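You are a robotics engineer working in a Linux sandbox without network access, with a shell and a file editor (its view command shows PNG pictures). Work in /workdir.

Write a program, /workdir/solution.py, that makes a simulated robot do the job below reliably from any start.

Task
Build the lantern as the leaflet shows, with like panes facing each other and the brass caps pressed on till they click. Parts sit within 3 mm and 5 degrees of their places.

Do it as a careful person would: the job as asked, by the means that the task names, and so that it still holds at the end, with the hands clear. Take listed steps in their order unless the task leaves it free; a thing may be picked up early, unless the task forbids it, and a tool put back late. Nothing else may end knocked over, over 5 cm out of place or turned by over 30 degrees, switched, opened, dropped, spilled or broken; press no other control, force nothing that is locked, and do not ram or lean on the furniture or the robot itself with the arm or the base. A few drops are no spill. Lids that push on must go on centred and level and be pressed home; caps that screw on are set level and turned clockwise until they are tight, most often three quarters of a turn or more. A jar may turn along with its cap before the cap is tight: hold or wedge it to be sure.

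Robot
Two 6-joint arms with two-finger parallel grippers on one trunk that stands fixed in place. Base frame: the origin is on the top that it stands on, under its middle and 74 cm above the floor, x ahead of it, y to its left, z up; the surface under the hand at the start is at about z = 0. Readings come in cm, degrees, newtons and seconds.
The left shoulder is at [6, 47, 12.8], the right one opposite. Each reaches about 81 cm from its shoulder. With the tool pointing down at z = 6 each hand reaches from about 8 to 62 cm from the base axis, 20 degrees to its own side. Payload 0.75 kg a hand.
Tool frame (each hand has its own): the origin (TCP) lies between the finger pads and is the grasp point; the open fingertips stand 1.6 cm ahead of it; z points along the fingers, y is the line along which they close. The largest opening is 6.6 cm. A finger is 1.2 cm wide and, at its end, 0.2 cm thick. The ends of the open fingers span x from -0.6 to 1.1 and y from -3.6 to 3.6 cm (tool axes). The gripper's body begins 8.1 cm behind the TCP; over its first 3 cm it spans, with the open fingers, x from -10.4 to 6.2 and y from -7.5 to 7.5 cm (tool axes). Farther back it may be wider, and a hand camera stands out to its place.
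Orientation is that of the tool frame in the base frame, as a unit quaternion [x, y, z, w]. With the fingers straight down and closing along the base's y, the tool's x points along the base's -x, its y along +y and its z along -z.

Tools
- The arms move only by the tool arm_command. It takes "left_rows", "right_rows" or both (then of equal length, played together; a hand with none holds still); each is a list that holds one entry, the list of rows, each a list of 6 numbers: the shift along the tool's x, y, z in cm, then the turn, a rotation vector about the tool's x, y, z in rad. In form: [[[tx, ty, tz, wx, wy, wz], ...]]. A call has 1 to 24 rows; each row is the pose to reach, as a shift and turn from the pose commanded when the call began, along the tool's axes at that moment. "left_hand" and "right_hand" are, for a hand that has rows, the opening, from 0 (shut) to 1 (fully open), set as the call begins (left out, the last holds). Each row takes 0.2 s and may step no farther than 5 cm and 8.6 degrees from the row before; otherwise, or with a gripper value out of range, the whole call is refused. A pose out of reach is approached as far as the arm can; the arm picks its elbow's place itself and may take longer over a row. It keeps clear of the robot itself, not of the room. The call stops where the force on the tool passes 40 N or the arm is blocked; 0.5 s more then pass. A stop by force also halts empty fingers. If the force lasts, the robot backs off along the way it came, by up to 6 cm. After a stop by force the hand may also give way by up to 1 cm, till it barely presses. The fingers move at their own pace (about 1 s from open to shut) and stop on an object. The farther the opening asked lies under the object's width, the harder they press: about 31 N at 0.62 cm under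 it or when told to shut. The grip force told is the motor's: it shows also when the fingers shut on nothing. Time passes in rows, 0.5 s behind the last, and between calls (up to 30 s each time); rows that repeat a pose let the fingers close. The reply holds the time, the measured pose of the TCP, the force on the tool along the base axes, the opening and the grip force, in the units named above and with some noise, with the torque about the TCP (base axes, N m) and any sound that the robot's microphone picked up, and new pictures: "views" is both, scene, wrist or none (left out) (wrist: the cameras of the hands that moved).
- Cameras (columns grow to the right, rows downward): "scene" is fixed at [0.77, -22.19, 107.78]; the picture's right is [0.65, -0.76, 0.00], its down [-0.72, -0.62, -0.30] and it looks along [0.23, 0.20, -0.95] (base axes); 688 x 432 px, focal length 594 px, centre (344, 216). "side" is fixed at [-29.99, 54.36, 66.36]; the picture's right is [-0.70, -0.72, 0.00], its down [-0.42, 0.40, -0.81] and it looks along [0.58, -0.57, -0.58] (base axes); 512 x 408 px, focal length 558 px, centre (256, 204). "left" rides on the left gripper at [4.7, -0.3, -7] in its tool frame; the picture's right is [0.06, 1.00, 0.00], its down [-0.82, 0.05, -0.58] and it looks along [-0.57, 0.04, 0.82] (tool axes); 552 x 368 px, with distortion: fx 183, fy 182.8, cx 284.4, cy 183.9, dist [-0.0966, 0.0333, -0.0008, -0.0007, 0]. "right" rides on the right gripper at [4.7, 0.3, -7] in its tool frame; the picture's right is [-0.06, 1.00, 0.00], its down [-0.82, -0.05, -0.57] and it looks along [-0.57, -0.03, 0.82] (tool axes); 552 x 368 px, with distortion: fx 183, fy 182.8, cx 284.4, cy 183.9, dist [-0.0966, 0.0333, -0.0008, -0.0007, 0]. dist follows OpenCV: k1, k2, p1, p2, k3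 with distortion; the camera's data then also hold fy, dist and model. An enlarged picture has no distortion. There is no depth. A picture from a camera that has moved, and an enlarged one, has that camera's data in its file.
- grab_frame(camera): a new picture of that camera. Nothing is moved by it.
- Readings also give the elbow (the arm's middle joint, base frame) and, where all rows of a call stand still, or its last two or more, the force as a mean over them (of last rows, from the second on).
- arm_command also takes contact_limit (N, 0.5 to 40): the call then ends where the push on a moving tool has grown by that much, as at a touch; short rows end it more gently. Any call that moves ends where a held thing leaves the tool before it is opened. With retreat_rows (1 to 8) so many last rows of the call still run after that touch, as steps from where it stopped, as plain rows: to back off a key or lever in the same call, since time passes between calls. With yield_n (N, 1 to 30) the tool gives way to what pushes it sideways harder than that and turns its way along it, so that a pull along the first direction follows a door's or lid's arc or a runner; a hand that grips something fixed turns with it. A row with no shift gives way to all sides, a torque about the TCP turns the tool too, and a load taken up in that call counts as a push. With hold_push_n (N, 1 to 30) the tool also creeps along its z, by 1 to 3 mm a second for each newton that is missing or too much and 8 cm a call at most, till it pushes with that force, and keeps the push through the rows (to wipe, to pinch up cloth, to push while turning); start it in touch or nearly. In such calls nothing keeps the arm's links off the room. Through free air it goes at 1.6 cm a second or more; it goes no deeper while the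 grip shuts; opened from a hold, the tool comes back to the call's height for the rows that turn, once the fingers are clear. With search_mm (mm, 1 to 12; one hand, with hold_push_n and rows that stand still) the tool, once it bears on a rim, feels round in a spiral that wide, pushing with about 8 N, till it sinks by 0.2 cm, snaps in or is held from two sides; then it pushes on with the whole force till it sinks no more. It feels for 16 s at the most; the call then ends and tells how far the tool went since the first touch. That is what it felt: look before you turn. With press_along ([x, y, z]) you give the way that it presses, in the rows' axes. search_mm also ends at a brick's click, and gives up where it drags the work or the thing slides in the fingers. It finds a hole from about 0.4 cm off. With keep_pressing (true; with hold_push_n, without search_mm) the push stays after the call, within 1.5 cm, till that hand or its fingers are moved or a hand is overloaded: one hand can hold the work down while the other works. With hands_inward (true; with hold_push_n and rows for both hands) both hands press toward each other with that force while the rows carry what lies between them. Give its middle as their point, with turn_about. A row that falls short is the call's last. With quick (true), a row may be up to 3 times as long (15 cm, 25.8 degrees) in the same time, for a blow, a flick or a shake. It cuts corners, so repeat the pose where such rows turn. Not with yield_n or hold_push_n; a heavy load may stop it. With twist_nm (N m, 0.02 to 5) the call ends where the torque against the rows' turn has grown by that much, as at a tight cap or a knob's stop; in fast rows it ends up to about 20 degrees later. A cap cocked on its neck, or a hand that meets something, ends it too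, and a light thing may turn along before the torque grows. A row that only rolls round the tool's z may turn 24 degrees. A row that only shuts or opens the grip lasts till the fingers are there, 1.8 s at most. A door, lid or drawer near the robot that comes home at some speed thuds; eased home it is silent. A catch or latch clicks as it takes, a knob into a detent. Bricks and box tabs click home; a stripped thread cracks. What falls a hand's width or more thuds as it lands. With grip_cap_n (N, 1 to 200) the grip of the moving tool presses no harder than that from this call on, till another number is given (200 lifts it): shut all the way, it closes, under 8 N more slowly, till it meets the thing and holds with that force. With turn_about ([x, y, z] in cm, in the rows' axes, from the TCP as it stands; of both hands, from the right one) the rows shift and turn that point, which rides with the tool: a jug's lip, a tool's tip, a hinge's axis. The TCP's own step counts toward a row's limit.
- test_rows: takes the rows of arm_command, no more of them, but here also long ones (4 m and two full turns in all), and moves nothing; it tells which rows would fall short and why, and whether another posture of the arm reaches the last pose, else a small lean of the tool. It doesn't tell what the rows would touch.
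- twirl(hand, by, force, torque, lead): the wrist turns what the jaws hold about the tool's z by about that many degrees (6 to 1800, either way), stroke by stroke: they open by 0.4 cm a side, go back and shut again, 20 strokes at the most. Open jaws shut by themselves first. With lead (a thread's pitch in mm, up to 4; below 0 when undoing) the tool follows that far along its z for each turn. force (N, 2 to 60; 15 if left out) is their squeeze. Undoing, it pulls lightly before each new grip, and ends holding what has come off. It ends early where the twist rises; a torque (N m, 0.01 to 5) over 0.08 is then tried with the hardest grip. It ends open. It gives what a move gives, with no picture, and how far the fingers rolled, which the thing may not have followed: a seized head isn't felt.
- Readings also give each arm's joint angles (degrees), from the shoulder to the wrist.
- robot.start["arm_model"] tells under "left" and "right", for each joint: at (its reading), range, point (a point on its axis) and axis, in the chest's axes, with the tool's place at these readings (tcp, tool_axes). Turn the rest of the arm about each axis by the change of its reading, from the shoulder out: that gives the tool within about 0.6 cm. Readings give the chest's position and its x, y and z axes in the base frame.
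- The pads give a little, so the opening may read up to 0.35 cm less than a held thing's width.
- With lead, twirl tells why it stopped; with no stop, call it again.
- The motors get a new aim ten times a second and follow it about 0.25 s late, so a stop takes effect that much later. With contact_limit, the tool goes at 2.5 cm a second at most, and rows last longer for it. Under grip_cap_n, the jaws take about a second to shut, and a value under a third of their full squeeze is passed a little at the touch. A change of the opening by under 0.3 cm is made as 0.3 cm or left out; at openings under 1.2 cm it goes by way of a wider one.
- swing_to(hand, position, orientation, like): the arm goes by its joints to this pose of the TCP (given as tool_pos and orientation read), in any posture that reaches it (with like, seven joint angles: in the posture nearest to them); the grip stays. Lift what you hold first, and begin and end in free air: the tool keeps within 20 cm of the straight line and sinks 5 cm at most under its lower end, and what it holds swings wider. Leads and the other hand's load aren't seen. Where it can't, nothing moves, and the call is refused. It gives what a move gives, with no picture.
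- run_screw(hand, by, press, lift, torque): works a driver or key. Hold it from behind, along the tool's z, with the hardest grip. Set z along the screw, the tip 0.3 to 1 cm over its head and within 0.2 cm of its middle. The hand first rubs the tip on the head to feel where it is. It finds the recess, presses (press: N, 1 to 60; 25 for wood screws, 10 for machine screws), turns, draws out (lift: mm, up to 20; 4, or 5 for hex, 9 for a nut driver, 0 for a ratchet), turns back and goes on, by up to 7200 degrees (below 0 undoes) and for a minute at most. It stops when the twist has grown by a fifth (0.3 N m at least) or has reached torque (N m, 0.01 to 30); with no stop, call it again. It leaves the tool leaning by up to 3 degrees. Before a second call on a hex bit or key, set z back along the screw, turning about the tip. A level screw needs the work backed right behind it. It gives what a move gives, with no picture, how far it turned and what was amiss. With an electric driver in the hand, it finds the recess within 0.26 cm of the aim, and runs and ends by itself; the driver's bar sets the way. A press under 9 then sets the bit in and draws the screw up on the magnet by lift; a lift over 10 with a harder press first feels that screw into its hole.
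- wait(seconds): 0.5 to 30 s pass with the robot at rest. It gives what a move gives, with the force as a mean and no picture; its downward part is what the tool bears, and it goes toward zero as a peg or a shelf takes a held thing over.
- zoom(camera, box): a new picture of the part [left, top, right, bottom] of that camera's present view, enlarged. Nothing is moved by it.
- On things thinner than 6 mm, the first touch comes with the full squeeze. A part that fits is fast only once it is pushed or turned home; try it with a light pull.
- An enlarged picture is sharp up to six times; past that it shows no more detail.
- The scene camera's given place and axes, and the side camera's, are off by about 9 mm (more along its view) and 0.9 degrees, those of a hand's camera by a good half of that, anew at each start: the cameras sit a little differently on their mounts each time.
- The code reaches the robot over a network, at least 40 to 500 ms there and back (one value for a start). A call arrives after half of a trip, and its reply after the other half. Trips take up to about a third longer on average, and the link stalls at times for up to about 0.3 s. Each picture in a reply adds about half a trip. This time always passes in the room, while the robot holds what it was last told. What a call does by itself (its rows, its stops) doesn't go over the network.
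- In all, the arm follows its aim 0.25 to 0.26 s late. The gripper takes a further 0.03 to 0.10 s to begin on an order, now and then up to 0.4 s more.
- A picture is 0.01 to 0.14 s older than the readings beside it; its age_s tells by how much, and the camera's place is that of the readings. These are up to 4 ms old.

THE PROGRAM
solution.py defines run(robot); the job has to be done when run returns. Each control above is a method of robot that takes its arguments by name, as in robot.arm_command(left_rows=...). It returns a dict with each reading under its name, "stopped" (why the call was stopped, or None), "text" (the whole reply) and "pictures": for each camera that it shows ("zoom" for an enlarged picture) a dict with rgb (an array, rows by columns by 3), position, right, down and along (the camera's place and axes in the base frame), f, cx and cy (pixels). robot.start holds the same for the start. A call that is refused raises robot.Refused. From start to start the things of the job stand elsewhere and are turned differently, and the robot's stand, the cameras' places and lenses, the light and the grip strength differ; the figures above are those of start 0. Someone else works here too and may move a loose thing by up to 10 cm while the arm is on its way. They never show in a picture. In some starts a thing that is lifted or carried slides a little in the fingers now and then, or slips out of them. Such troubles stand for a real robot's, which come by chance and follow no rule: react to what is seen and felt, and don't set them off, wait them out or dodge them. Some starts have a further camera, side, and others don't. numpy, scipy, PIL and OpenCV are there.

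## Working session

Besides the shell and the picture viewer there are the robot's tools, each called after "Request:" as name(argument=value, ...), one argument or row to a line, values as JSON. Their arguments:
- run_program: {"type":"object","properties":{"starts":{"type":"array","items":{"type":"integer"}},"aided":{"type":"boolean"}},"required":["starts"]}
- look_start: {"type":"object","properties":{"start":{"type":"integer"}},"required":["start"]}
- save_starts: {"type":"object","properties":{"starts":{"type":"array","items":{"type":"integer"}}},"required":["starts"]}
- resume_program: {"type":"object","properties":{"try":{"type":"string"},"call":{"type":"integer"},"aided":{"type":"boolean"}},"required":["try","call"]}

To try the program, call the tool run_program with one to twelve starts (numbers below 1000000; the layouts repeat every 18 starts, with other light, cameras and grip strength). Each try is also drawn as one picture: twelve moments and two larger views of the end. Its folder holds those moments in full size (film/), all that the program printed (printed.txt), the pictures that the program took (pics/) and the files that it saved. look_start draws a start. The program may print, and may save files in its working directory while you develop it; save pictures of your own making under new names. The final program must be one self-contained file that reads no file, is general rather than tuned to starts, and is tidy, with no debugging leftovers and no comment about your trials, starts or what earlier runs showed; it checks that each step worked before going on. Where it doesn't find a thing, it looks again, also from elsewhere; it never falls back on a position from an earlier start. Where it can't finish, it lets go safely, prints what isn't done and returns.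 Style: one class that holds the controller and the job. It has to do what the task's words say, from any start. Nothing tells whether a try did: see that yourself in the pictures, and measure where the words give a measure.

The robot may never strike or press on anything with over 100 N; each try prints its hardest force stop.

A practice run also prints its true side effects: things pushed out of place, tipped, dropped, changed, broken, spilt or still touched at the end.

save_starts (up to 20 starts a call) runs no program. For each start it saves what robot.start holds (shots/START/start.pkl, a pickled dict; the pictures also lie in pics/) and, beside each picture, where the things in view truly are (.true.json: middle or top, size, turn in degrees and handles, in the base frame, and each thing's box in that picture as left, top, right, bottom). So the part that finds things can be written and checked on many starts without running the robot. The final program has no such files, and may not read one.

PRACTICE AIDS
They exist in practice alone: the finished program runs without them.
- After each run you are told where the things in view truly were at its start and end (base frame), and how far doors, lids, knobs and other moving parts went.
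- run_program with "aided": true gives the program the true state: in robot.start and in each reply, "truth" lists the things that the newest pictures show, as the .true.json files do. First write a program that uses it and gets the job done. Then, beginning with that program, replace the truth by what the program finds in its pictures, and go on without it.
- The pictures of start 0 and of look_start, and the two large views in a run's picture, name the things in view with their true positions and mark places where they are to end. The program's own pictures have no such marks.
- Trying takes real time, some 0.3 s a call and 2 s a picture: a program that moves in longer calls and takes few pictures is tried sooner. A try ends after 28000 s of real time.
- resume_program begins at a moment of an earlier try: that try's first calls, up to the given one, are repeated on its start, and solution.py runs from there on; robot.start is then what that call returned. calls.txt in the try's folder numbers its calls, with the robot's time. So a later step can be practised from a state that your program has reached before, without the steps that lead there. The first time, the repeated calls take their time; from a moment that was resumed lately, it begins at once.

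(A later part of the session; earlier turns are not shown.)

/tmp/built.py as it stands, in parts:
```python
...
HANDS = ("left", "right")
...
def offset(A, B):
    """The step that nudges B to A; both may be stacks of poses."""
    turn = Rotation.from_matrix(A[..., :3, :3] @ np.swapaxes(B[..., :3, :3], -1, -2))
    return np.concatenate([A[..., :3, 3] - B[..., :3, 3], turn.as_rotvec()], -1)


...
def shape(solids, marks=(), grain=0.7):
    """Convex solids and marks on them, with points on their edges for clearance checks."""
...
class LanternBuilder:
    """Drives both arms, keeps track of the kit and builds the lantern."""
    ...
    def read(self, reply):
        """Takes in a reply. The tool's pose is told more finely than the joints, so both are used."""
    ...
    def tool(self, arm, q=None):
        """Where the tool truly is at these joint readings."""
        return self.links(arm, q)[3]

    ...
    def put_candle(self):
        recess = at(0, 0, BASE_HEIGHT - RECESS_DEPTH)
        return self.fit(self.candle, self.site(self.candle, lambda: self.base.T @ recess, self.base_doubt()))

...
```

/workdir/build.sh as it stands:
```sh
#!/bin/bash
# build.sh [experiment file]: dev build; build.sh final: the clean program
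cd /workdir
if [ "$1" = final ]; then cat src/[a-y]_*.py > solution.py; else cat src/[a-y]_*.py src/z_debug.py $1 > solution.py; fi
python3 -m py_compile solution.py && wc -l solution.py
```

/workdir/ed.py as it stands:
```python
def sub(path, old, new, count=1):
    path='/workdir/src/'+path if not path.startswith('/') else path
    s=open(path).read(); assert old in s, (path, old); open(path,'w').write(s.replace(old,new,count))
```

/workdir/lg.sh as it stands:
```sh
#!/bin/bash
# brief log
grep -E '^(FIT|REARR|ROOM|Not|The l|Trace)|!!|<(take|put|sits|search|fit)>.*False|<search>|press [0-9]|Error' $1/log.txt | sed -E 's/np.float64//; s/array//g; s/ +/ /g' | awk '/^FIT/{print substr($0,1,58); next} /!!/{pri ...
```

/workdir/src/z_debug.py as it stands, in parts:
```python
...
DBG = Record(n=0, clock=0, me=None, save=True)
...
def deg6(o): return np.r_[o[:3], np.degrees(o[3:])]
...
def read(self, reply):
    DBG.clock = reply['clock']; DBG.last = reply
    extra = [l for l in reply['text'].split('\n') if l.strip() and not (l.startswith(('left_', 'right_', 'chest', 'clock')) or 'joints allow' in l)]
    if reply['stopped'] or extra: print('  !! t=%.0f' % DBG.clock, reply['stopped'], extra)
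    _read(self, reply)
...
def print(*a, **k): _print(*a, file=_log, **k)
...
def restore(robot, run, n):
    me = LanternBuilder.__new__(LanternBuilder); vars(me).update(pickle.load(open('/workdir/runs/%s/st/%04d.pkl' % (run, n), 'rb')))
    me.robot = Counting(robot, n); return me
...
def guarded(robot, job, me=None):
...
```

```bash
cd /workdir && sed -i "s/or 'joints allow' in l)/or 'joints allow' in l or 'stops so far' in l)/" src/z_debug.py && sed -i "s/grep -E '^(FIT|REARR|ROOM|Not/grep -E '^(FIT|REARR|Not/" lg.sh && for s in 4 5 10; do echo == $s; ./lg.sh runs/015_start$s | grep -v -E 'search.*True|press 6'| head -75; done; awk '/REARRANGE post/{f=1} f{print; n++} n>75{exit}' runs/015_start3/log.txt | grep -v -E '<travel|<post_hand' | cut -c1-220
```

```text
== 4
FIT candle [ 0.09 16.22 1.44] ('left', (0.65), ([-0., -0.,
REARRANGE cap [11.39 -0.52 1.52] [ -6. -18. 1.4] [0. 0. 1.] right 0.81 [-0. 0. -1.]
FIT post [ 8.5 23. 3.2] ('left', (0.69), ([ 0. , 0.47, -0.
FIT post [ 8.5 16.5 3.2] ('left', (0.11), ([-0.26, 0. , -0
FIT post [ 8.5 29.5 3.2] ('left', (0.11), ([ 0.26, 0. , -0
FIT post [ 8.5 36. 3.2] ('left', (0.0), ([ 0., 0., -1.]), 
FIT pane [ 7.5 -16.5 1.4] ('right', (1.04), ([ 0.62, 0. , 
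FIT pane [ 7.5 -22.7 1.4] ('right', (0.17), ([ 0.26, 0. , 
FIT pane [ 7.5 -28.9 1.4] ('right', (0.0), ([ 0., 0., -1.]
FIT pane [ 7.5 -35.1 1.4] ('right', (0.11), ([ 0.26, 0. , 
FIT frame [-5.5 28. 2.3] ('left', (0.67), ([-0., 0., -1.])
FIT cap [ -1.79 -37.12 1.55] ('right', (0.76), ([ 0., 0., 
 press 12 [ 0. -0.05 -0.38] [-0.5 -2.7 9.6]
 !! t=803 None ['heard: snap']
 press 18 [ 0.02 -0.09 -0.51] [ 6.4 10.2 25.1]
FIT cap [ -5.78 -17.9 1.5 ] ('right', (0.76), ([-0., 0., -
 press 12 [-0.03 -0.08 -0.45] [-0.9 -1.3 10.2]
 !! t=867 None ['heard: snap']
 press 18 [-0.11 -0.14 -0.57] [ 2.8 5.4 21.7]
FIT cap [ 16.03 -38.83 0.15] ('right', (1.13), ([-0.26, -0
 press 12 [-0.06 -0.02 -0.59] [ 3.7 -8.8 16.6]
 !! t=944 None ['heard: snap']
 press 18 [-0.07 0.03 -0.71] [ 1.7 -5.2 21.7]
FIT cap [-15.92 -24.1 0.14] ('right', (1.13), ([ 0.26, -0.
 !! t=1022 None ['heard: snap']
 press 12 [-0.12 0.15 -0.7 ] [ 4.6 -10.4 16.6]
FIT lid [ -9.13 -26.5 1.37] ('right', (0.02), ([-0., 0., -
The lantern is built.
== 5
FIT candle [-17.61 -3.75 2.01] None
REARRANGE candle [-17.61 -3.75 2.01] [-6. 16. 3.4] [-1. 0. 0.] left 2.17 [ 0.04 -1. 0. ]
FIT candle [-5.94 16.12 3.42] ('left', (1.95), ([-0.01, -0
 <put> t=216..289 cpu 4.4 -> False
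FIT candle [-5.74 15.54 3.46] ('left', (2.01), ([-0.01, -0
FIT post [ 8.5 23. 3.2] ('left', (0.71), ([ 0. , 0.47, -0.
FIT post [ 8.5 16.5 3.2] ('left', (0.12), ([-0.26, 0. , -0
FIT post [ 8.5 29.5 3.2] ('left', (0.11), ([ 0.26, 0. , -0
FIT post [ 8.5 36. 3.2] ('left', (0.0), ([ 0., 0., -1.]), 
FIT pane [ 7.5 -16.5 1.4] ('right', (1.02), ([ 0.62, 0. , 
FIT pane [ 7.5 -22.7 1.4] ('right', (0.18), ([-0.26, 0. , 
FIT pane [ 7.5 -28.9 1.4] ('right', (0.0), ([ 0., 0., -1.]
FIT pane [ 7.5 -35.1 1.4] ('right', (0.11), ([ 0.26, 0. , 
FIT frame [-5.5 28. 2.3] ('left', (0.69), ([ 0., -0., -1.]
FIT cap [ -5.29 -23.85 1.46] ('right', (0.85), ([-0., -0.,
 !! t=939 None ['heard: snap']
 press 12 [-0.1 -0.13 -0.52] [ 4.8 9.8 18.2]
FIT cap [ 1.02 14.52 1.46] ('left', (0.99), ([ 0., 0., -1.
 <take> t=942..952 cpu 0.6 -> False
FIT cap [-6.39 16.16 1.53] ('left', (0.78), ([-0., -0., -1
 press 12 [-0.07 0.04 -0.53] [ 4.7 -13.8 20.3]
 !! t=1042 None ['heard: snap']
 press 18 [-0.09 0.09 -0.63] [ 1.2 -2.9 20.7]
FIT cap [10.54 7. 1.48] ('left', (1.42), ([-0.1 , -0.24, -
 press 12 [-0.02 -0.01 -0.48] [ 1.7 -2.9 13.8]
 !! t=1128 None ['heard: snap']
 press 18 [-0.03 0.05 -0.57] [ 5.2 -5.4 24.4]
FIT cap [-10.22 -2.82 1.6 ] ('right', (1.52), ([ 0.21, 0.1
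 !! t=1204 None ['heard: snap']
FIT lid [-15.83 -24.04 0.92] ('right', (0.02), ([-0., -0.,
The lantern is built.
== 10
FIT candle [-0.62 16.66 1.41] ('left', (0.57), ([-0., -0.,
FIT post [ 8.5 23. 3.2] ('left', (0.71), ([ 0. , 0.47, -0.
 <put> t=237..336 cpu 8.5 -> False
FIT post [ 8.59 22.94 3.22] ('left', (0.72), ([ 0. , 0.47,
FIT post [ 8.5 16.5 3.2] ('left', (0.11), ([-0.26, 0. , -0
FIT post [ 8.5 29.5 3.2] ('left', (0.11), ([ 0.26, 0. , -0
FIT post [ 8.5 36. 3.2] ('left', (0.0), ([ 0., 0., -1.]), 
FIT pane [ 7.5 -16.5 1.4] ('right', (1.02), ([ 0.62, 0. , 
FIT pane [ 7.5 -22.7 1.4] ('right', (0.2), ([ 0.26, 0. , -
FIT pane [ 7.5 -28.9 1.4] ('right', (0.0), ([ 0., 0., -1.]
FIT pane [ 7.5 -35.1 1.4] ('right', (0.11), ([ 0.26, 0. , 
FIT frame [-5.5 28. 2.3] ('left', (0.68), ([ 0., -0., -1.]
FIT cap [ -7.49 -39.23 1.55] ('right', (0.75), ([ 0., 0., 
 !! t=995 None ["right hand out of reach, approached as far as the arm can: row 13 (row 13: the arm would meet
 <take> t=962..996 cpu 0.1 -> False
FIT cap [ -7.49 -39.23 1.55] ('right', (0.75), ([-0., -0.,
 !! t=1009 None ["right hand out of reach, approached as far as the arm can: row 1 (row 1: the arm would meet 
 <take> t=996..1012 cpu 0.4 -> False
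FIT cap [ -7.51 -39.22 1.54] ('right', (0.74), ([ 0., 0., 
 press 12 [-0.06 -0.1 -0.43] [-0.8 -0.3 10.5]
 !! t=1093 None ['heard: snap']
 press 18 [-0.05 -0.11 -0.52] [ 5.8 8.1 22.8]
FIT cap [ 17.85 -23.78 0.13] ('right', (0.78), ([-0., 0., 
 press 12 [ 0.04 0.13 -0.42] [ 0.6 3. 15.2]
 !! t=1171 None ['heard: snap']
 press 18 [-0. -0.05 -0.51] [ 1.2 4.8 22.6]
FIT cap [10.65 8.6 1.44] ('left', (1.5), ([-0.09, -0.24, -
 press 12 [-0.08 -0.07 -0.58] [ 1.2 -2.2 15.2]
 !! t=1261 None ['heard: snap']
 press 18 [-0.13 -0.02 -0.66] [ 0.3 -2. 20.4]
FIT cap [-20.38 -16.02 0.94] ('right', (2.62), ([ 0. , -0.
 press 12 [-0.08 -0.09 -0.49] [-8.4 10.8 2.5]
 press 18 [-0.07 -0.11 -0.57] [ 2.1 -1.9 16.4]
 !! t=1362 None ['heard: snap']
 press 24 [-0.12 -0.02 -0.63] [ 3.1 -3.3 25.5]
FIT lid [-16.88 -28.52 0.86] ('right', (0.03), ([ 0., -0.,
 <take> t=1366..1374 cpu 0.4 -> False
FIT lid [-25.73 -23.43 0.06] ('right', (0.03), ([-0., 0., 
The lantern is built.
REARRANGE post [ 8.5 36.   3.2] [ 8.5 36.   3.2] [0. 0. 1.] left 0.0 [ 0.  0. -1.]
  [58] t=215 left 0.73/456 d0.13 | post 0.68/95 [ 0.01  0.03 -0.   -0.04  0.02 -0.22]
      truth post [ 8.5 36.   8.8] yaw -90.0 tilt 0 | est [ 8.51 36.03  8.8 ] yaw -0.2 tilt 0.0
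   inspect post 0.68 0.92
  <settle> t=215..217 cpu 0.0 -> 0.027470670665101067
  <settle> t=217..220 cpu 0.0 -> 0.04729007992298312
   shut 2.09
  <take> t=204..223 cpu 0.4 -> True
  [59] t=237 left 0.64/501 d0.05 right 0.68/738 d0.17 | post 0.67/450 [ 0.01  0.1   0.05 -0.09 -0.18 -1.13]
      truth post [ 8.4 35.7 11.4] yaw 89.0 tilt 0 | est [ 8.41 35.78 11.44] yaw 179.1 tilt 0.1
  <settle> t=237..239 cpu 0.0 -> 0.07147908880792425
  <settle> t=239..240 cpu 0.0 -> 0.06560570429615965
  [60] t=240 left 0.63/480 d0.05 right 0.68/731 d0.15 | post 0.68/459 [-0.01  0.02 -0.04 -0.01  0.07 -0.22]
      truth post [ 8.5 35.8 11.2] yaw 90.0 tilt 0 | est [ 8.55 35.85 11.2 ] yaw 179.8 tilt 0.1
  <settle> t=240..244 cpu 0.0 -> 0.03044144698960114
   entered [ 0.54 -0.09 -0.1 ] [ 6.8 -2.4 19.8]
  <settle> t=248..250 cpu 0.0 -> 0.06786705070673908
  [61] t=250 left 0.61/481 d0.06 right 0.68/723 d0.16 | post 0.67/455 [-0.4   0.06  0.12  0.35  2.79 -0.46]
      truth post [ 8.3 35.8 11.1] yaw 90.0 tilt 3 | est [ 8.38 35.82 11.1 ] yaw 179.5 tilt 2.9
  <settle> t=250..253 cpu 0.0 -> 0.0604337844322035
   entered [ 0.71 -0.04 -0.08] [ 7.6 -1.6 20. ]
  <settle> t=256..258 cpu 0.0 -> 0.08706542581986522
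  [62] t=258 left 0.62/466 d0.08 right 0.68/714 d0.16 | post 0.66/454 [-0.56  0.02  0.1   0.2   3.69 -0.15]
      truth post [ 8.2 35.8 11.1] yaw 90.0 tilt 4 | est [ 8.29 35.84 11.06] yaw 179.6 tilt 3.7
  <settle> t=258..260 cpu 0.0 -> 0.0594574965443756
   entered [ 0.77 -0.05 -0.09] [ 9.5 -3.8 18.3]
  <settle> t=263..266 cpu 0.0 -> 0.15425000436719544
  [63] t=266 left 0.58/476 d0.05 right 0.68/718 d0.16 | post 0.61/479 [-0.53  0.1   0.03  0.65  3.76  0.12]
      truth post [ 8.4 35.7 11.3] yaw 90.0 tilt 4 | est [ 8.49 35.85 11.19] yaw -180.0 tilt 3.5
  <settle> t=266..271 cpu 0.0 -> 0.06758700540602536
   entered [ 0.53 -0.02 -0.18] [ 5.8 -0.8 17. ]
  <settle> t=274..276 cpu 0.0 -> 0.0865062908965097
  [64] t=276 left 0.58/474 d0.06 right 0.69/703 d0.14 | post 0.60/481 [-0.36  0.08  0.04  0.45  2.48  0.06]
      truth post [ 8.3 35.7 11.2] yaw 90.0 tilt 4 | est [ 8.41 35.87 11.11] yaw 179.9 tilt 2.6
  <settle> t=276..280 cpu 0.0 -> 0.06404512854642352
   entered [ 0.63 -0.18 -0.2 ] [ 6.5 -1.8 17.7]
  <settle> t=283..285 cpu 0.0 -> 0.04326496703067379
  [65] t=285 left 0.57/478 d0.05 right 0.68/700 d0.15 | post 0.60/492 [-0.57  0.06  0.12  0.42  3.88  0.05]
      truth post [ 8.2 35.7 11.4] yaw 91.0 tilt 4 | est [ 8.33 35.81 11.28] yaw -179.9 tilt 3.7
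  <settle> t=285..289 cpu 0.0 -> 0.06817134697810857
   entered [ 0.7  -0.06 -0.24] [ 7.5 -1.8 17.4]
  <put> t=223..292 cpu 4.5 -> False
  [66] t=301 left 0.69/456 d0.11 right 0.68/695 d0.15 scene 0.75/824 d0.13 | post 0.65/663 [ 0.74  0.19  0.23  0.98 -5.55 -0.01]
      truth post [ 8.6 36.1 11.8] yaw -90.0 tilt 6 | est [ 8.65 36.11 11.86] yaw -0.2 tilt 5.9
  <settle> t=301..304 cpu 0.0 -> 0.074385185647547
  <settle> t=304..305 cpu 0.0 -> 0.03074279923842569
  [67] t=305 left 0.66/390 d0.13 right 0.68/671 d0.15 scene 0.75/853 d0.13 | post 0.68/788 [-0.02 -0.01  0.03 -0.01  0.01  0.17]
      truth post [ 8.4 36.  11.1] yaw -90.0 tilt 0 | est [ 8.43 36.   11.16] yaw 0.1 tilt 0.2
  <settle> t=305..307 cpu 0.0 -> 0.011111264123862284
   entered [ 0.09 -0.05 -0.9 ] [ 1.2 -0.6  3.5]
  [68] t=311 left 0.68/386 d0.13 right 0.67/603 d0.16 scene 0.76/815 d0.16 | post 0.69/738 [ 0.01  0.02  0.03  0.07 -0.04  0.13]
      truth post [ 8.5 36.   8.8] yaw -90.0 tilt 0 | est [ 8.53 35.97  8.86] yaw 0.2 tilt 0.3
   down [ 0.06 -0.03  0.06] [10.3 -4.1 13.6]
  <put> t=292..311 cpu 3.2 -> True
  [69] t=321 scene 0.71/562 d0.25 left 0.65/1619 d0.10 | 
   likeliest post 1 score 0.91 tint 0.88 [ 8.57 35.96  8.82] [-0. -0.  1.] ['scene', 'left']
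   likeliest post 1 score 0.91 tint 0.88 [ 8.57 35.96  8.82] [-0. -0.  1.] ['scene', 'left']
  <examine> t=317..321 cpu 1.2 -> True
  <search> t=317..321 cpu 1.2 -> True
FIT post [ 8.58 35.97  3.22] None
REARRANGE post [ 8.58 35.97  3.22] [ 8.5 36.   3.2] [0. 0. 1.] left 0.0 [ 0.  0. -1.]
  [72] t=329 left 0.66/358 d0.10 | post 0.66/120 [ 0.04  0.02 -0.   -0.03  0.18 -0.22]
      truth post [ 8.5 36.   8.8] yaw -90.0 tilt 0 | est [ 8.62 35.98  8.82] yaw -0.0 tilt 0.1
   inspect post 0.66 0.92
  <settle> t=329..331 cpu 0.0 -> 0.08975392316704446
  <settle> t=331..334 cpu 0.0 -> 0.06573156068322207
   shut 2.13
  <take> t=321..338 cpu 0.4 -> True
```

```bash
cd /workdir && awk '/^FIT post/{f=1} f{print; n++} n>62{exit}' runs/015_start10/log.txt | grep -v -E '<travel|<post_hand' | sed -E 's/cpu [0-9.]+ //; s/([0-9]\.[0-9]{3})[0-9]+/\1/g' | cut -c1-230; echo; awk '/^FIT candle/{k++} k==2{f=1} f{print; n++} n>48{exit}' runs/015_start5/log.txt | grep -v -E '<travel|<post_hand' | sed -E 's/cpu [0-9.]+ //; s/([0-9]\.[0-9]{3})[0-9]+/\1/g'| cut -c1-230; grep 'out of reach' runs/015_start10/log.txt
```

```text
FIT post [ 8.5 23.   3.2] ('left', np.float64(0.71), array([ 0.  ,  0.47, -0.88]), array([-0.  ,  0.88,  0.47]))
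  [54] t=226 left 0.69/683 d0.07 | post 0.66/101 [ 0.02  0.02 -0.    0.08 -0.02 -0.08]
      truth post [ 8.5 23.   8.8] yaw -90.0 tilt 0 | est [ 8.52 23.01  8.8 ] yaw -0.1 tilt 0.1
   inspect post 0.66 0.69
  <settle> t=226..228 -> 0.162
  <settle> t=228..233 -> 0.095
   shut 2.09
  <take> t=218..237 -> True
  [55] t=250 left 0.64/465 d0.13 right 0.68/831 d0.04 scene 0.78/609 d0.90 side 0.72/387 d0.12 | post 0.65/760 [ 0.17  0.03  0.06 -0.16 -0.93  0.61] base 0.68/589 [ 0.02  0.04  0.01 -0.    0.    0.1 ]
      truth post [ 5.1 -5.5 12.8] yaw 90.0 tilt 1 | est [ 5.14 -5.4  12.87] yaw -179.5 tilt 1.4
  <settle> t=250..256 -> 0.215
  <settle> t=256..259 -> 0.177
  [56] t=259 left 0.62/444 d0.13 right 0.67/824 d0.04 scene 0.77/616 d0.96 side 0.71/410 d0.15 | post 0.65/792 [-0.02  0.    0.01  0.    0.13  0.14] base 0.67/603 [ 0.   -0.    0.   -0.    0.   -0.01]
      truth post [ 5.1 -5.1 12.1] yaw 90.0 tilt 1 | est [ 5.13 -5.03 12.11] yaw -179.8 tilt 0.5
  <settle> t=259..267 -> 0.077
   entered [ 0.04 -0.27  0.02] [ 10.5 -17.1   7.5]
  <settle> t=270..272 -> 0.078
  [57] t=272 left 0.63/461 d0.16 right 0.67/818 d0.04 scene 0.77/611 d0.94 side 0.72/405 d0.09 | post 0.65/792 [-0.08  0.14  0.01  0.8   0.5   0.19] base 0.66/587 [ 0.01 -0.    0.   -0.    0.   -0.01]
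      truth post [ 5.  -5.2 12.1] yaw 90.0 tilt 1 | est [ 4.98 -5.16 12.17] yaw -179.9 tilt 0.9
  <settle> t=272..280 -> 0.033
   entered [ 0.03 -0.65 -0.04] [  9.2 -13.5  16.3]
  <settle> t=283..286 -> 0.166
  [58] t=286 left 0.66/454 d0.14 right 0.66/803 d0.03 scene 0.78/615 d0.94 side 0.71/397 d0.16 | post 0.67/782 [-0.06  0.45  0.05  2.98  0.42 -0.04] base 0.67/590 [-0.   -0.    0.   -0.    0.    0.02]
      truth post [ 4.9 -5.1 11.9] yaw 90.0 tilt 3 | est [ 4.93 -5.05 11.98] yaw -179.6 tilt 2.9
  <settle> t=286..294 -> 0.058
   entered [-0.   -0.07 -0.02] [  9.7 -16.3   5.9]
  <settle> t=298..300 -> 0.096
  [59] t=300 left 0.61/372 d0.12 right 0.67/815 d0.03 scene 0.78/653 d0.89 side 0.71/389 d0.10 | post 0.65/722 [ 0.02 -0.02  0.05  0.1  -0.07 -0.04] base 0.68/608 [-0.   -0.    0.   -0.    0.   -0.01]
      truth post [ 5.  -5.2 12.1] yaw 89.0 tilt 0 | est [ 5.02 -5.13 12.17] yaw 179.8 tilt 0.2
  <settle> t=300..307 -> 0.016
   entered [ 0.07 -0.28 -0.16] [-1.5  3.9  6.7]
  <settle> t=311..314 -> 0.027
  [60] t=314 left 0.61/378 d0.16 right 0.67/821 d0.04 scene 0.78/671 d0.90 side 0.71/385 d0.12 | post 0.65/715 [-0.05  0.35  0.02  2.14  0.12  0.14] base 0.68/614 [ 0.   -0.    0.   -0.    0.    0.01]
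      truth post [ 5.  -5.  12.1] yaw 90.0 tilt 2 | est [ 4.99 -4.93 12.19] yaw -179.9 tilt 1.4
  <settle> t=314..318 -> 0.063
   entered [ 0.05 -0.64 -0.05] [  7.6 -12.8  14.5]
  <settle> t=322..324 -> 0.137
  [61] t=324 left 0.64/401 d0.15 right 0.67/811 d0.06 scene 0.78/678 d0.89 side 0.71/385 d0.11 | post 0.68/745 [-0.02  0.4   0.03  2.69  0.05  0.11] base 0.68/614 [ 0. -0.  0. -0.  0. -0.]
      truth post [ 5.  -5.1 12.2] yaw 90.0 tilt 3 | est [ 4.97 -5.08 12.28] yaw -179.9 tilt 2.5
  <settle> t=324..332 -> 0.062
   entered [ 0.07 -0.52 -0.06] [  6.8 -10.9  13.8]
  <put> t=237..336 -> False
  [62] t=361 left 0.59/352 d0.11 right 0.71/838 d0.17 | post 0.64/618 [ 0.03 -0.21 -0.04 -2.4  -0.26 -0.41]
      truth post [ 8.7 23.  11.9] yaw -90.0 tilt 3 | est [ 8.78 23.09 11.9 ] yaw -0.4 tilt 2.7
  <settle> t=361..365 -> 0.056
  <settle> t=365..366 -> 0.041
  [63] t=366 left 0.59/349 d0.08 right 0.72/785 d0.18 | post 0.65/601 [ 0.05  0.03  0.01  0.36 -0.41 -0.21]
      truth post [ 8.6 23.  11.2] yaw -90.0 tilt 0 | est [ 8.65 23.03 11.16] yaw -0.5 tilt 0.5
  <settle> t=366..370 -> 0.048
   entered [ 0.01 -0.06 -0.99] [ 2.2 -3.2  3.9]
  [64] t=374 left 0.63/351 d0.08 right 0.72/655 d0.14 | post 0.66/556 [-0.04 -0.07  0.02 -0.46  0.39  0.18]
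      truth post [ 8.6 23.   8.8] yaw -90.0 tilt 0 | est [ 8.67 23.    8.79] yaw 0.1 tilt 0.3
   down [ 0.14 -0.02 -0.01] [  7.8 -11.6  13.1]
  <put> t=336..374 -> True
  [65] t=392 left 0.62/1047 d0.07 right 0.70/712 d0.05 | 
   likeliest post 1 score 0.91 tint 0.96 [ 8.59 22.95  8.82] [-0.  0.  1.] ['left', 'right']

FIT candle [-5.94 16.12  3.42] ('left', np.float64(1.95), array([-0.01, -0.62, -0.79]), array([-0.01, -0.79,  0.62]))
  [56] t=209 left 0.62/925 d0.10 | candle 0.67/84 [ 0.26  0.   -0.03 -0.02 -2.38 -0.14]
      truth candle [-8.8 16.1  3.4] yaw -90.0 tilt 90 | est [-8.63 16.13  3.29] yaw -90.3 tilt 92.0
   inspect candle 0.67 0.00
  <settle> t=209..210 -> 0.152
  <settle> t=210..212 -> 0.060
   shut 3.84
  <take> t=200..216 -> True
  [57] t=237 left 0.73/327 d0.04 right 0.73/308 d0.16 | candle 0.76/268 [-0.17  0.01  0.37  0.98 -0.63 -0.04] base 0.74/273 [-0.01 -0.    0.    0.    0.    0.01]
      truth candle [ 0.1 -0.1  8.8] yaw 33.0 tilt 2 | est [ 0.08 -0.07  8.82] yaw 105.2 tilt 0.8
  <settle> t=237..239 -> 0.060
  <settle> t=239..240 -> 0.081
  [58] t=240 left 0.74/292 d0.05 right 0.72/297 d0.15 | candle 0.77/286 [-0.03  0.02  0.02  0.29  0.22 -0.1 ] base 0.71/232 [-0.03 -0.    0.   -0.    0.   -0.03]
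      truth candle [0.3 0.1 7.8] yaw 33.0 tilt 1 | est [0.28 0.06 7.92] yaw 105.5 tilt 0.6
  <settle> t=240..244 -> 0.048
   entered [ 0.12 -0.1  -0.06] [ -0.2 -10.9  14.1]
  <settle> t=247..248 -> 0.069
  [59] t=248 left 0.74/297 d0.06 right 0.72/305 d0.15 | candle 0.77/286 [-0.01 -0.    0.    0.1  -0.17 -0.07] base 0.72/237 [ 0.01 -0.    0.   -0.    0.    0.03]
      truth candle [0.3 0.1 8. ] yaw 32.0 tilt 2 | est [0.26 0.07 8.03] yaw 104.9 tilt 0.1
  <settle> t=248..252 -> 0.020
   entered [ 0.02 -0.11 -0.07] [-1.9  0.   9. ]
  <settle> t=254..256 -> 0.086
  [60] t=256 left 0.74/277 d0.05 right 0.74/302 d0.09 | candle 0.77/286 [ 0.01 -0.01  0.    0.01 -0.27 -0.06] base 0.72/228 [-0.05 -0.    0.    0.    0.    0.01]
      truth candle [0.2 0.  7.8] yaw 32.0 tilt 2 | est [0.11 0.03 7.85] yaw 104.5 tilt 0.4
  <settle> t=256..259 -> 0.055
   entered [ 0.18 -0.2  -0.07] [ -0.2 -13.6  15.1]
  <settle> t=262..263 -> 0.063
  [61] t=263 left 0.73/284 d0.08 right 0.74/301 d0.10 | candle 0.77/282 [-0.03 -0.    0.01 -0.03 -0.14 -0.08] base 0.72/232 [ 0.   -0.    0.    0.   -0.   -0.02]
      truth candle [0.2 0.  7.9] yaw 31.0 tilt 2 | est [ 0.08 -0.    7.98] yaw 104.0 tilt 0.2
  <settle> t=263..268 -> 0.053
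   entered [ 0.12 -0.2  -0.07] [  0.  -11.3  12.9]
  <settle> t=271..273 -> 0.093
  [62] t=273 left 0.72/290 d0.07 right 0.73/300 d0.08 | candle 0.76/289 [ 0.   -0.01 -0.01  0.06 -0.06 -0.04] base 0.71/232 [-0.    0.    0.   -0.   -0.   -0.03]
      truth candle [0.3 0.1 7.8] yaw 31.0 tilt 2 | est [0.24 0.09 7.89] yaw 103.5 tilt 0.1
  <settle> t=273..277 -> 0.031
   entered [ 0.09 -0.19 -0.07] [ 0.6 -9.  13.4]
  <settle> t=280..282 -> 0.075
  [63] t=282 left 0.73/292 d0.07 right 0.73/297 d0.09 | candle 0.77/285 [ 0.01  0.02  0.   -0.02 -0.05 -0.01] base 0.71/237 [ 0.01 -0.    0.    0.   -0.   -0.02]
      truth candle [0.3 0.1 7.8] yaw 30.0 tilt 2 | est [0.24 0.06 7.93] yaw 102.8 tilt 0.1
  <settle> t=282..286 -> 0.045
   entered [ 0.29 -0.18 -0.07] [  0.7 -13.8  14.9]
  <put> t=216..289 -> False
  [64] t=299 left 0.70/601 d0.11 right 0.70/372 d0.06 scene 0.70/325 d0.55 | candle 0.64/299 [-0.02  0.16 -0.14  0.22  1.3   0.86]
      truth candle [-8.6 16.3  6.1] yaw -95.0 tilt 88 | est [-8.65 16.24  6.11] yaw -89.3 tilt 88.4
  !! t=995 None ["right hand out of reach, approached as far as the arm can: row 13 (row 13: the arm would meet the robot's body; short by 0.6 cm and 1.0 degrees)"]
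  !! t=1009 None ["right hand out of reach, approached as far as the arm can: row 1 (row 1: the arm would meet the robot's body; short by 0.3 cm and 0.0 degrees)"]
```

```bash
cd /workdir && ls runs/015_start5 && ls runs/015_start5/pics | wc -l && ls runs/015_start5/pics | sed -n 200,212p && sed -n 128,140p runs/015_start5/calls.txt | cut -c1-260; f=$(ls runs/015_start5/pics/*zoom.json | sed -n 60p); cat $f; du -sh runs; df -h /workdir | tail -1
```

```text
calls.txt
film
film.png
log.txt
ov
pics
printed.txt
solution.py
st
586
295_zoom.png
296_zoom.json
296_zoom.png
297_zoom.json
297_zoom.png
303_zoom.json
303_zoom.png
304_zoom.json
304_zoom.png
309_zoom.json
309_zoom.png
310_zoom.json
310_zoom.png
128 255.8 s zoom
129 257.2 s arm_command
130 258.2 s arm_command
131 259.2 s arm_command
132 261.2 s arm_command
133 262.2 s arm_command
134 263.1 s arm_command
135 263.2 s zoom
136 263.3 s zoom
137 264.7 s arm_command
138 265.7 s arm_command
139 266.7 s arm_command
140 267.6 s arm_command
{"position": [28.55, -2.79, 16.65], "right": [0.234, -0.9722, 0.0136], "down": [-0.9712, -0.2344, -0.0438], "along": [0.0458, -0.0029, -0.9989], "f": 423.5, "cx": 280.2, "cy": 201.6, "age_s": 0.078}1.7G	runs
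/dev/vda        252G  3.2G   78G   4% /
```

```bash
cd /workdir && grep -n STATE runs/015_start5/log.txt | head -3; cat > x6.py <<'E'
_view_of = LanternBuilder.view_of
def view_of(self, name, picture):
    if name not in HANDS: return _view_of(self, name, picture)
    arm = self.arms[HANDS.index(name)]; q0 = arm.q.copy(); T0 = self.tool(arm)
    v = _view_of(self, name, picture)
    print('      pic-read', name, 'dq', arm.q - q0, 'dT', deg6(offset(self.tool(arm), T0)), 'aim-q', arm.aim - q0)
    if arm.held:
        q1 = arm.q.copy(); self.read(DBG.robot.wait(seconds=0.5)); print('      wait dq', arm.q - q0); arm.q = q1
    return v
LanternBuilder.view_of = view_of
def job(me):
    DBG.robot = me.robot
    n = [0]; low = me.lower
    def lower(*a):
        n[0] += 1
        if n[0] == 3: raise SystemError
        return low(*a)
    me.lower = lower
    me.put_candle()
def run(robot): guarded(robot, job, restore(robot, '015_start5', int(open('/workdir/v/n').read())))
E
grep STATE runs/015_start5/log.txt | head -1 | cut -d' ' -f2 > v/n; cat v/n; ./build.sh x6.py
```

```text
88:STATE 66 t=138
223:STATE 228 t=386
260:STATE 277 t=458
66
1946 solution.py
```

Request:
resume_program(
  try="015_start5",
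  call=66,
  aided=true,
)

```text
start 5: the program crashed; ended at 138 s after 0 calls; force stops 0; side effects: none; picture: runs/016_start5/film.png
truly, at the start (base frame, cm): battery candle middle [8.0, -6.5, 2.0], turned -95.0 degrees; grooved post middle [37.0, 33.0, 8.8], turned -90.0 degrees; grooved post middle [37.0, 26.5, 8.8], turned -90.0 degrees; grooved post middle [37.0, 20.0, 8.8], turned -90.0 degrees; grooved post middle [37.0, 13.5, 8.8], turned -90.0 degrees; orange resin pane middle [36.0, -19.5, 6.6], turned 0.0 degrees; teal resin pane middle [36.0, -25.7, 6.6], turned 0.0 degrees; orange resin pane middle [36.0, -31.9, 6.6], turned 0.0 degrees; teal resin pane middle [36.0, -38.1, 6.6], turned 0.0 degrees; lantern top frame middle [23.0, 25.0, 3.0], turned -90.0 degrees; lantern lid middle [12.0, -26.9, 2.9], turned -174.0 degrees; brass cap middle [29.5, 11.5, 2.4], turned -91.0 degrees; brass cap middle [23.2, -26.8, 2.4], turned 150.0 degrees; brass cap middle [39.0, 4.0, 2.4], turned -52.0 degrees; brass cap middle [18.2, -5.8, 2.5], turned -21.0 degrees; lantern base middle [28.5, -3.0, 2.9], turned -90.0 degrees
truly, at the end (base frame, cm): battery candle middle [8.0, -6.5, 2.0], turned -95.0 degrees; grooved post middle [37.0, 33.0, 8.8], turned -90.0 degrees; grooved post middle [37.0, 26.5, 8.8], turned -90.0 degrees; grooved post middle [37.0, 20.0, 8.8], turned -90.0 degrees; grooved post middle [37.0, 13.5, 8.8], turned -90.0 degrees; orange resin pane middle [36.0, -19.5, 6.6], turned 0.0 degrees; teal resin pane middle [36.0, -25.7, 6.6], turned 0.0 degrees; orange resin pane middle [36.0, -31.9, 6.6], turned 0.0 degrees; teal resin pane middle [36.0, -38.1, 6.6], turned 0.0 degrees; lantern top frame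 middle [23.0, 25.0, 3.0], turned -90.0 degrees; lantern lid middle [12.0, -26.9, 2.9], turned -174.0 degrees; brass cap middle [29.5, 11.5, 2.4], turned -91.0 degrees; brass cap middle [23.2, -26.8, 2.4], turned 150.0 degrees; brass cap middle [39.0, 4.0, 2.4], turned -52.0 degrees; brass cap middle [18.2, -5.8, 2.5], turned -21.0 degrees; lantern base middle [28.5, -3.0, 2.9], turned -90.0 degrees
EXC
Traceback (most recent call last):
  File "solution.py", line 1946, in run
    def run(robot): guarded(robot, job, restore(robot, '015_start5', int(open('/workdir/v/n').read())))
                    ~~~~~~~^^^^^^^^^^^^^^^^^^^^^^^^^^^^^^^^^^^^^^^^^^^^^^^^^^^^^^^^^^^^^^^^^^^^^^^^^^^^
  File "solution.py", line 1925, in guarded
    snapshot(me); L = open('log.txt').read()
    ~~~~~~~~^^^^
  File "solution.py", line 1906, in snapshot
    pickle.dump({k: v for k, v in vars(me).items() if k != 'robot'}, open('st/%04d.pkl' % DBG.calls, 'wb')); print('STATE', DBG.calls, 't=%.0f' % DBG.clock)
    ~~~~~~~~~~~^^^^^^^^^^^^^^^^^^^^^^^^^^^^^^^^^^^^^^^^^^^^^^^^^^^^^^^^^^^^^^^^^^^^^^^^^^^^^^^^^^^^^^^^^^^^
AttributeError: Can't get local object 'job.<locals>.lower'
```

```bash
cd /workdir && python3 - <<'E'
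from ed import sub
sub('z_debug.py',"if k != 'robot'}","if k != 'robot' and not callable(v)}")
E
./build.sh x6.py
```

```text
1946 solution.py
```

Request:
resume_program(
  try="015_start5",
  call=66,
  aided=true,
)

```text
start 5: the program ran to its end; ended at 263 s after 67 calls; force stops 0; side effects: none; picture: runs/017_start5/film.png
truly, at the start (base frame, cm): battery candle middle [8.0, -6.5, 2.0], turned -95.0 degrees; grooved post middle [37.0, 33.0, 8.8], turned -90.0 degrees; grooved post middle [37.0, 26.5, 8.8], turned -90.0 degrees; grooved post middle [37.0, 20.0, 8.8], turned -90.0 degrees; grooved post middle [37.0, 13.5, 8.8], turned -90.0 degrees; orange resin pane middle [36.0, -19.5, 6.6], turned 0.0 degrees; teal resin pane middle [36.0, -25.7, 6.6], turned 0.0 degrees; orange resin pane middle [36.0, -31.9, 6.6], turned 0.0 degrees; teal resin pane middle [36.0, -38.1, 6.6], turned 0.0 degrees; lantern top frame middle [23.0, 25.0, 3.0], turned -90.0 degrees; lantern lid middle [12.0, -26.9, 2.9], turned -174.0 degrees; brass cap middle [29.5, 11.5, 2.4], turned -91.0 degrees; brass cap middle [23.2, -26.8, 2.4], turned 150.0 degrees; brass cap middle [39.0, 4.0, 2.4], turned -52.0 degrees; brass cap middle [18.2, -5.8, 2.5], turned -21.0 degrees; lantern base middle [28.5, -3.0, 2.9], turned -90.0 degrees
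truly, at the end (base frame, cm): battery candle middle [28.6, -3.4, 5.5], turned -140.0 degrees; grooved post middle [37.0, 33.0, 8.8], turned -90.0 degrees; grooved post middle [37.0, 26.5, 8.8], turned -90.0 degrees; grooved post middle [37.0, 20.0, 8.8], turned -90.0 degrees; grooved post middle [37.0, 13.5, 8.8], turned -90.0 degrees; orange resin pane middle [36.0, -19.5, 6.6], turned 0.0 degrees; teal resin pane middle [36.0, -25.7, 6.6], turned 0.0 degrees; orange resin pane middle [36.0, -31.9, 6.6], turned 0.0 degrees; teal resin pane middle [36.0, -38.1, 6.6], turned 0.0 degrees; lantern top frame middle [23.0, 25.0, 3.0], turned -90.0 degrees; lantern lid middle [12.0, -26.9, 2.9], turned -174.0 degrees; brass cap middle [29.5, 11.5, 2.4], turned -91.0 degrees; brass cap middle [23.2, -26.8, 2.4], turned 150.0 degrees; brass cap middle [39.0, 4.0, 2.4], turned -52.0 degrees; brass cap middle [18.2, -5.8, 2.5], turned -21.0 degrees; lantern base middle [28.7, -3.4, 2.9], turned -90.0 degrees
[] snaps 0 cpu 46
```

```bash
cd /workdir && grep -v -E '<travel|<post_hand' runs/017_start5/log.txt | sed -E 's/cpu [0-9.]+ //; s/([0-9]\.[0-9]{3})[0-9]+/\1/g'| cut -c1-200 | tail -52
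```

```text
   entered [-0.03 -0.11 -1.  ] [ 1.2 -2.6  4.3]
      pic-read left dq [ 0.05  0.01  0.05 -0.11 -0.03  0.14] dT [-0.01  0.02 -0.02  0.05 -0.07  0.03] aim-q [-0.07  0.01  0.29 -0.31 -0.35  0.4 ]
      wait dq [-0.03  0.    0.02  0.01  0.    0.03]
      pic-read right dq [ 0.03 -0.31  0.5   0.25 -0.29 -0.17] dT [-0.11 -0.05  0.04  0.19  0.04 -0.1 ] aim-q [ 0.03 -0.58 -0.    0.6  -0.14 -0.38]
  [4] t=199 left 0.72/440 d0.09 right 0.70/339 d0.12 | candle 0.64/193 [ 0.02 -0.02  0.01 -0.03  0.42  0.13]
      truth candle [-8.8 15.9  3.4] yaw -83.0 tilt 92 | est [-8.89 15.9   3.38] yaw -89.9 tilt 89.6
   down [ 0.06 -0.09 -0.04] [-1.1 -1.5  9.3]
  <put> t=180..199 -> True
      pic-read left dq [ 0.02  0.05 -0.06 -0.06  0.    0.02] dT [ 0.01 -0.03 -0.01  0.02 -0.05 -0.03] aim-q [ 0.01 -1.9  -0.77  0.25  0.05 -0.46]
      pic-read right dq [ 0.03 -0.3   0.5   0.27 -0.3  -0.18] dT [-0.11 -0.04  0.04  0.2   0.06 -0.1 ] aim-q [ 0.01 -0.64  0.04  0.61 -0.15 -0.37]
  [5] t=204 left 0.65/565 d0.06 right 0.73/545 d0.13 side 0.69/607 d0.41 | candle 0.51/283 [ 0.08 -0.2   0.03 -0.05 -0.41  0.56]
      truth candle [-8.8 15.8  3.4] yaw -90.0 tilt 90 | est [-8.87 15.77  3.41] yaw -89.4 tilt 90.4
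   sits candle 0.51 [ 0.08 -0.2   0.03  0.   -0.41  0.56]
  <sits> t=204..204 -> True
FIT candle [-5.92 15.8   3.43] ('left', np.float64(1.58), array([ 0.  , -0.47, -0.88]), array([ 0.01, -0.88,  0.47]))
      pic-read left dq [-0.22  0.03  0.13 -0.29 -0.14  0.01] dT [ 0.16  0.   -0.03  0.06 -0.1  -0.08] aim-q [-0.04  0.03 -0.14 -0.18  0.17 -0.17]
  [6] t=213 left 0.58/969 d0.04 | candle 0.65/67 [ 0.33  0.03  0.   -0.06 -0.92 -0.16]
      truth candle [-8.8 15.8  3.4] yaw -90.0 tilt 90 | est [-8.53 15.81  3.36] yaw -89.6 tilt 91.3
   inspect candle 0.65 0.00
  <settle> t=213..215 -> 0.105
  <settle> t=215..217 -> 0.039
   shut 3.82
  <take> t=204..221 -> True
      pic-read left dq [ 0.11  0.13 -0.36 -0.14  0.17  0.25] dT [-0.03 -0.07  0.04  0.1  -0.09  0.01] aim-q [-0.06 -0.4  -0.59  0.24  0.09 -0.03]
      wait dq [ 0.01 -0.01  0.05 -0.   -0.04 -0.  ]
      pic-read right dq [ 0.15 -0.1   0.09 -0.32  0.14  0.44] dT [-0.05 -0.03  0.06  0.1  -0.12 -0.1 ] aim-q [ 0.01 -0.26 -0.12 -0.16 -0.06  0.03]
  [7] t=244 left 0.78/270 d0.02 right 0.73/383 d0.04 side 0.72/522 d0.22 | candle 0.76/384 [ 0.11 -0.01  0.39 -1.1   0.12  0.05] base 0.78/530 [ 0.02 -0.04 -0.   -0.   -0.    0.  ]
      truth candle [ 0.2 -0.1  8.9] yaw -140.0 tilt 2 | est [ 0.27 -0.09  8.97] yaw -59.8 tilt 1.3
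  <settle> t=244..248 -> 0.090
  <settle> t=248..249 -> 0.118
      pic-read left dq [ 0.1   0.07 -0.27 -0.11  0.14  0.18] dT [-0.04 -0.06  0.05  0.07 -0.08 -0.02] aim-q [-0.16 -3.08  0.3   0.36 -0.15 -0.11]
      wait dq [-0.01 -0.05  0.07  0.   -0.   -0.01]
      pic-read right dq [ 0.12 -0.1   0.08 -0.31  0.1   0.4 ] dT [-0.03 -0.02  0.06  0.11 -0.11 -0.08] aim-q [-0.07 -0.33 -0.09 -0.16 -0.15  0.01]
  [8] t=250 left 0.75/237 d0.05 right 0.72/319 d0.06 side 0.74/524 d0.20 | candle 0.78/413 [ 0.02  0.01  0.04  0.24 -0.39 -0.02] base 0.77/487 [-0.02 -0.01 -0.   -0.   -0.    0.03]
      truth candle [0.  0.  7.7] yaw -140.0 tilt 1 | est [-0.   -0.06  7.72] yaw -60.1 tilt 0.8
  <settle> t=250..253 -> 0.059
   entered [ 0.02  0.15 -1.03] [-0.4  2.9  2.9]
      pic-read left dq [ 0.09  0.13 -0.37 -0.08  0.2   0.26] dT [-0.03 -0.08  0.05  0.09 -0.02  0.03] aim-q [ 0.26 -0.19  0.14  0.33 -0.42 -0.04]
      wait dq [-0.04  0.01  0.01  0.08 -0.    0.02]
      pic-read right dq [ 0.17  0.03  0.   -0.32  0.13  0.46] dT [-0.05  0.03  0.01  0.07 -0.1  -0.09] aim-q [-0.08 -0.39 -0.08 -0.15 -0.17  0.01]
  [9] t=258 left 0.78/202 d0.02 right 0.72/374 d0.08 | candle 0.81/275 [-0.02 -0.01 -0.05 -0.01  0.16  0.2 ] base 0.74/205 [ 0.    0.01  0.   -0.   -0.   -0.11]
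      truth candle [0.  0.  5.6] yaw -140.0 tilt 1 | est [-0.01 -0.04  5.61] yaw -59.7 tilt 0.2
   down [-0.02 -0.    0.06] [ 5.  -1.7  8.4]
  <put> t=221..258 -> True
      pic-read left dq [ 0.11  0.18 -0.43 -0.05  0.18  0.21] dT [-0.04 -0.1   0.04  0.04 -0.05 -0.01] aim-q [-0.22 -1.78 -0.94  0.14  0.3   0.31]
      pic-read right dq [ 0.18  0.05 -0.02 -0.33  0.15  0.46] dT [-0.05  0.03  0.01  0.06 -0.11 -0.09] aim-q [-0.09 -0.42 -0.1  -0.16 -0.16  0.01]
  [10] t=263 left 0.68/550 d0.10 right 0.71/888 d0.10 side 0.69/693 d0.28 | candle 0.79/195 [ 0.15 -0.3  -0.05  0.62 -0.11  0.02] base 0.73/906 [ 0.2  -0.37  0.    0.01  0.   -0.13]
      truth candle [ 0.1 -0.4  5.5] yaw -140.0 tilt 0 | est [ 0.15 -0.37  5.49] yaw -59.9 tilt 0.6
   sits candle 0.79 [-0.05  0.07 -0.06  0.61 -0.12  0.  ]
  <sits> t=263..263 -> True
  <fit> t=0..263 -> True
STATE 133 t=263
```

```bash
cd /workdir && python3 -c "
import cv2,numpy as np
a=cv2.imread('runs/017_start5/ov/009.jpg'); b=cv2.imread('runs/017_start5/ov/010.jpg')[:368,:a.shape[1]]
cv2.imwrite('v/a.png',np.vstack([a[:368],b]))"; tail -12 runs/017_start5/calls.txt
```

```text
122 253.2 s arm_command
123 255.2 s arm_command
124 256.4 s arm_command
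125 256.4 s zoom
126 257.6 s wait
127 257.6 s zoom
128 259.2 s arm_command
129 260.6 s arm_command
130 262.7 s arm_command
131 262.8 s zoom
132 263.2 s zoom
133 263.3 s zoom
```

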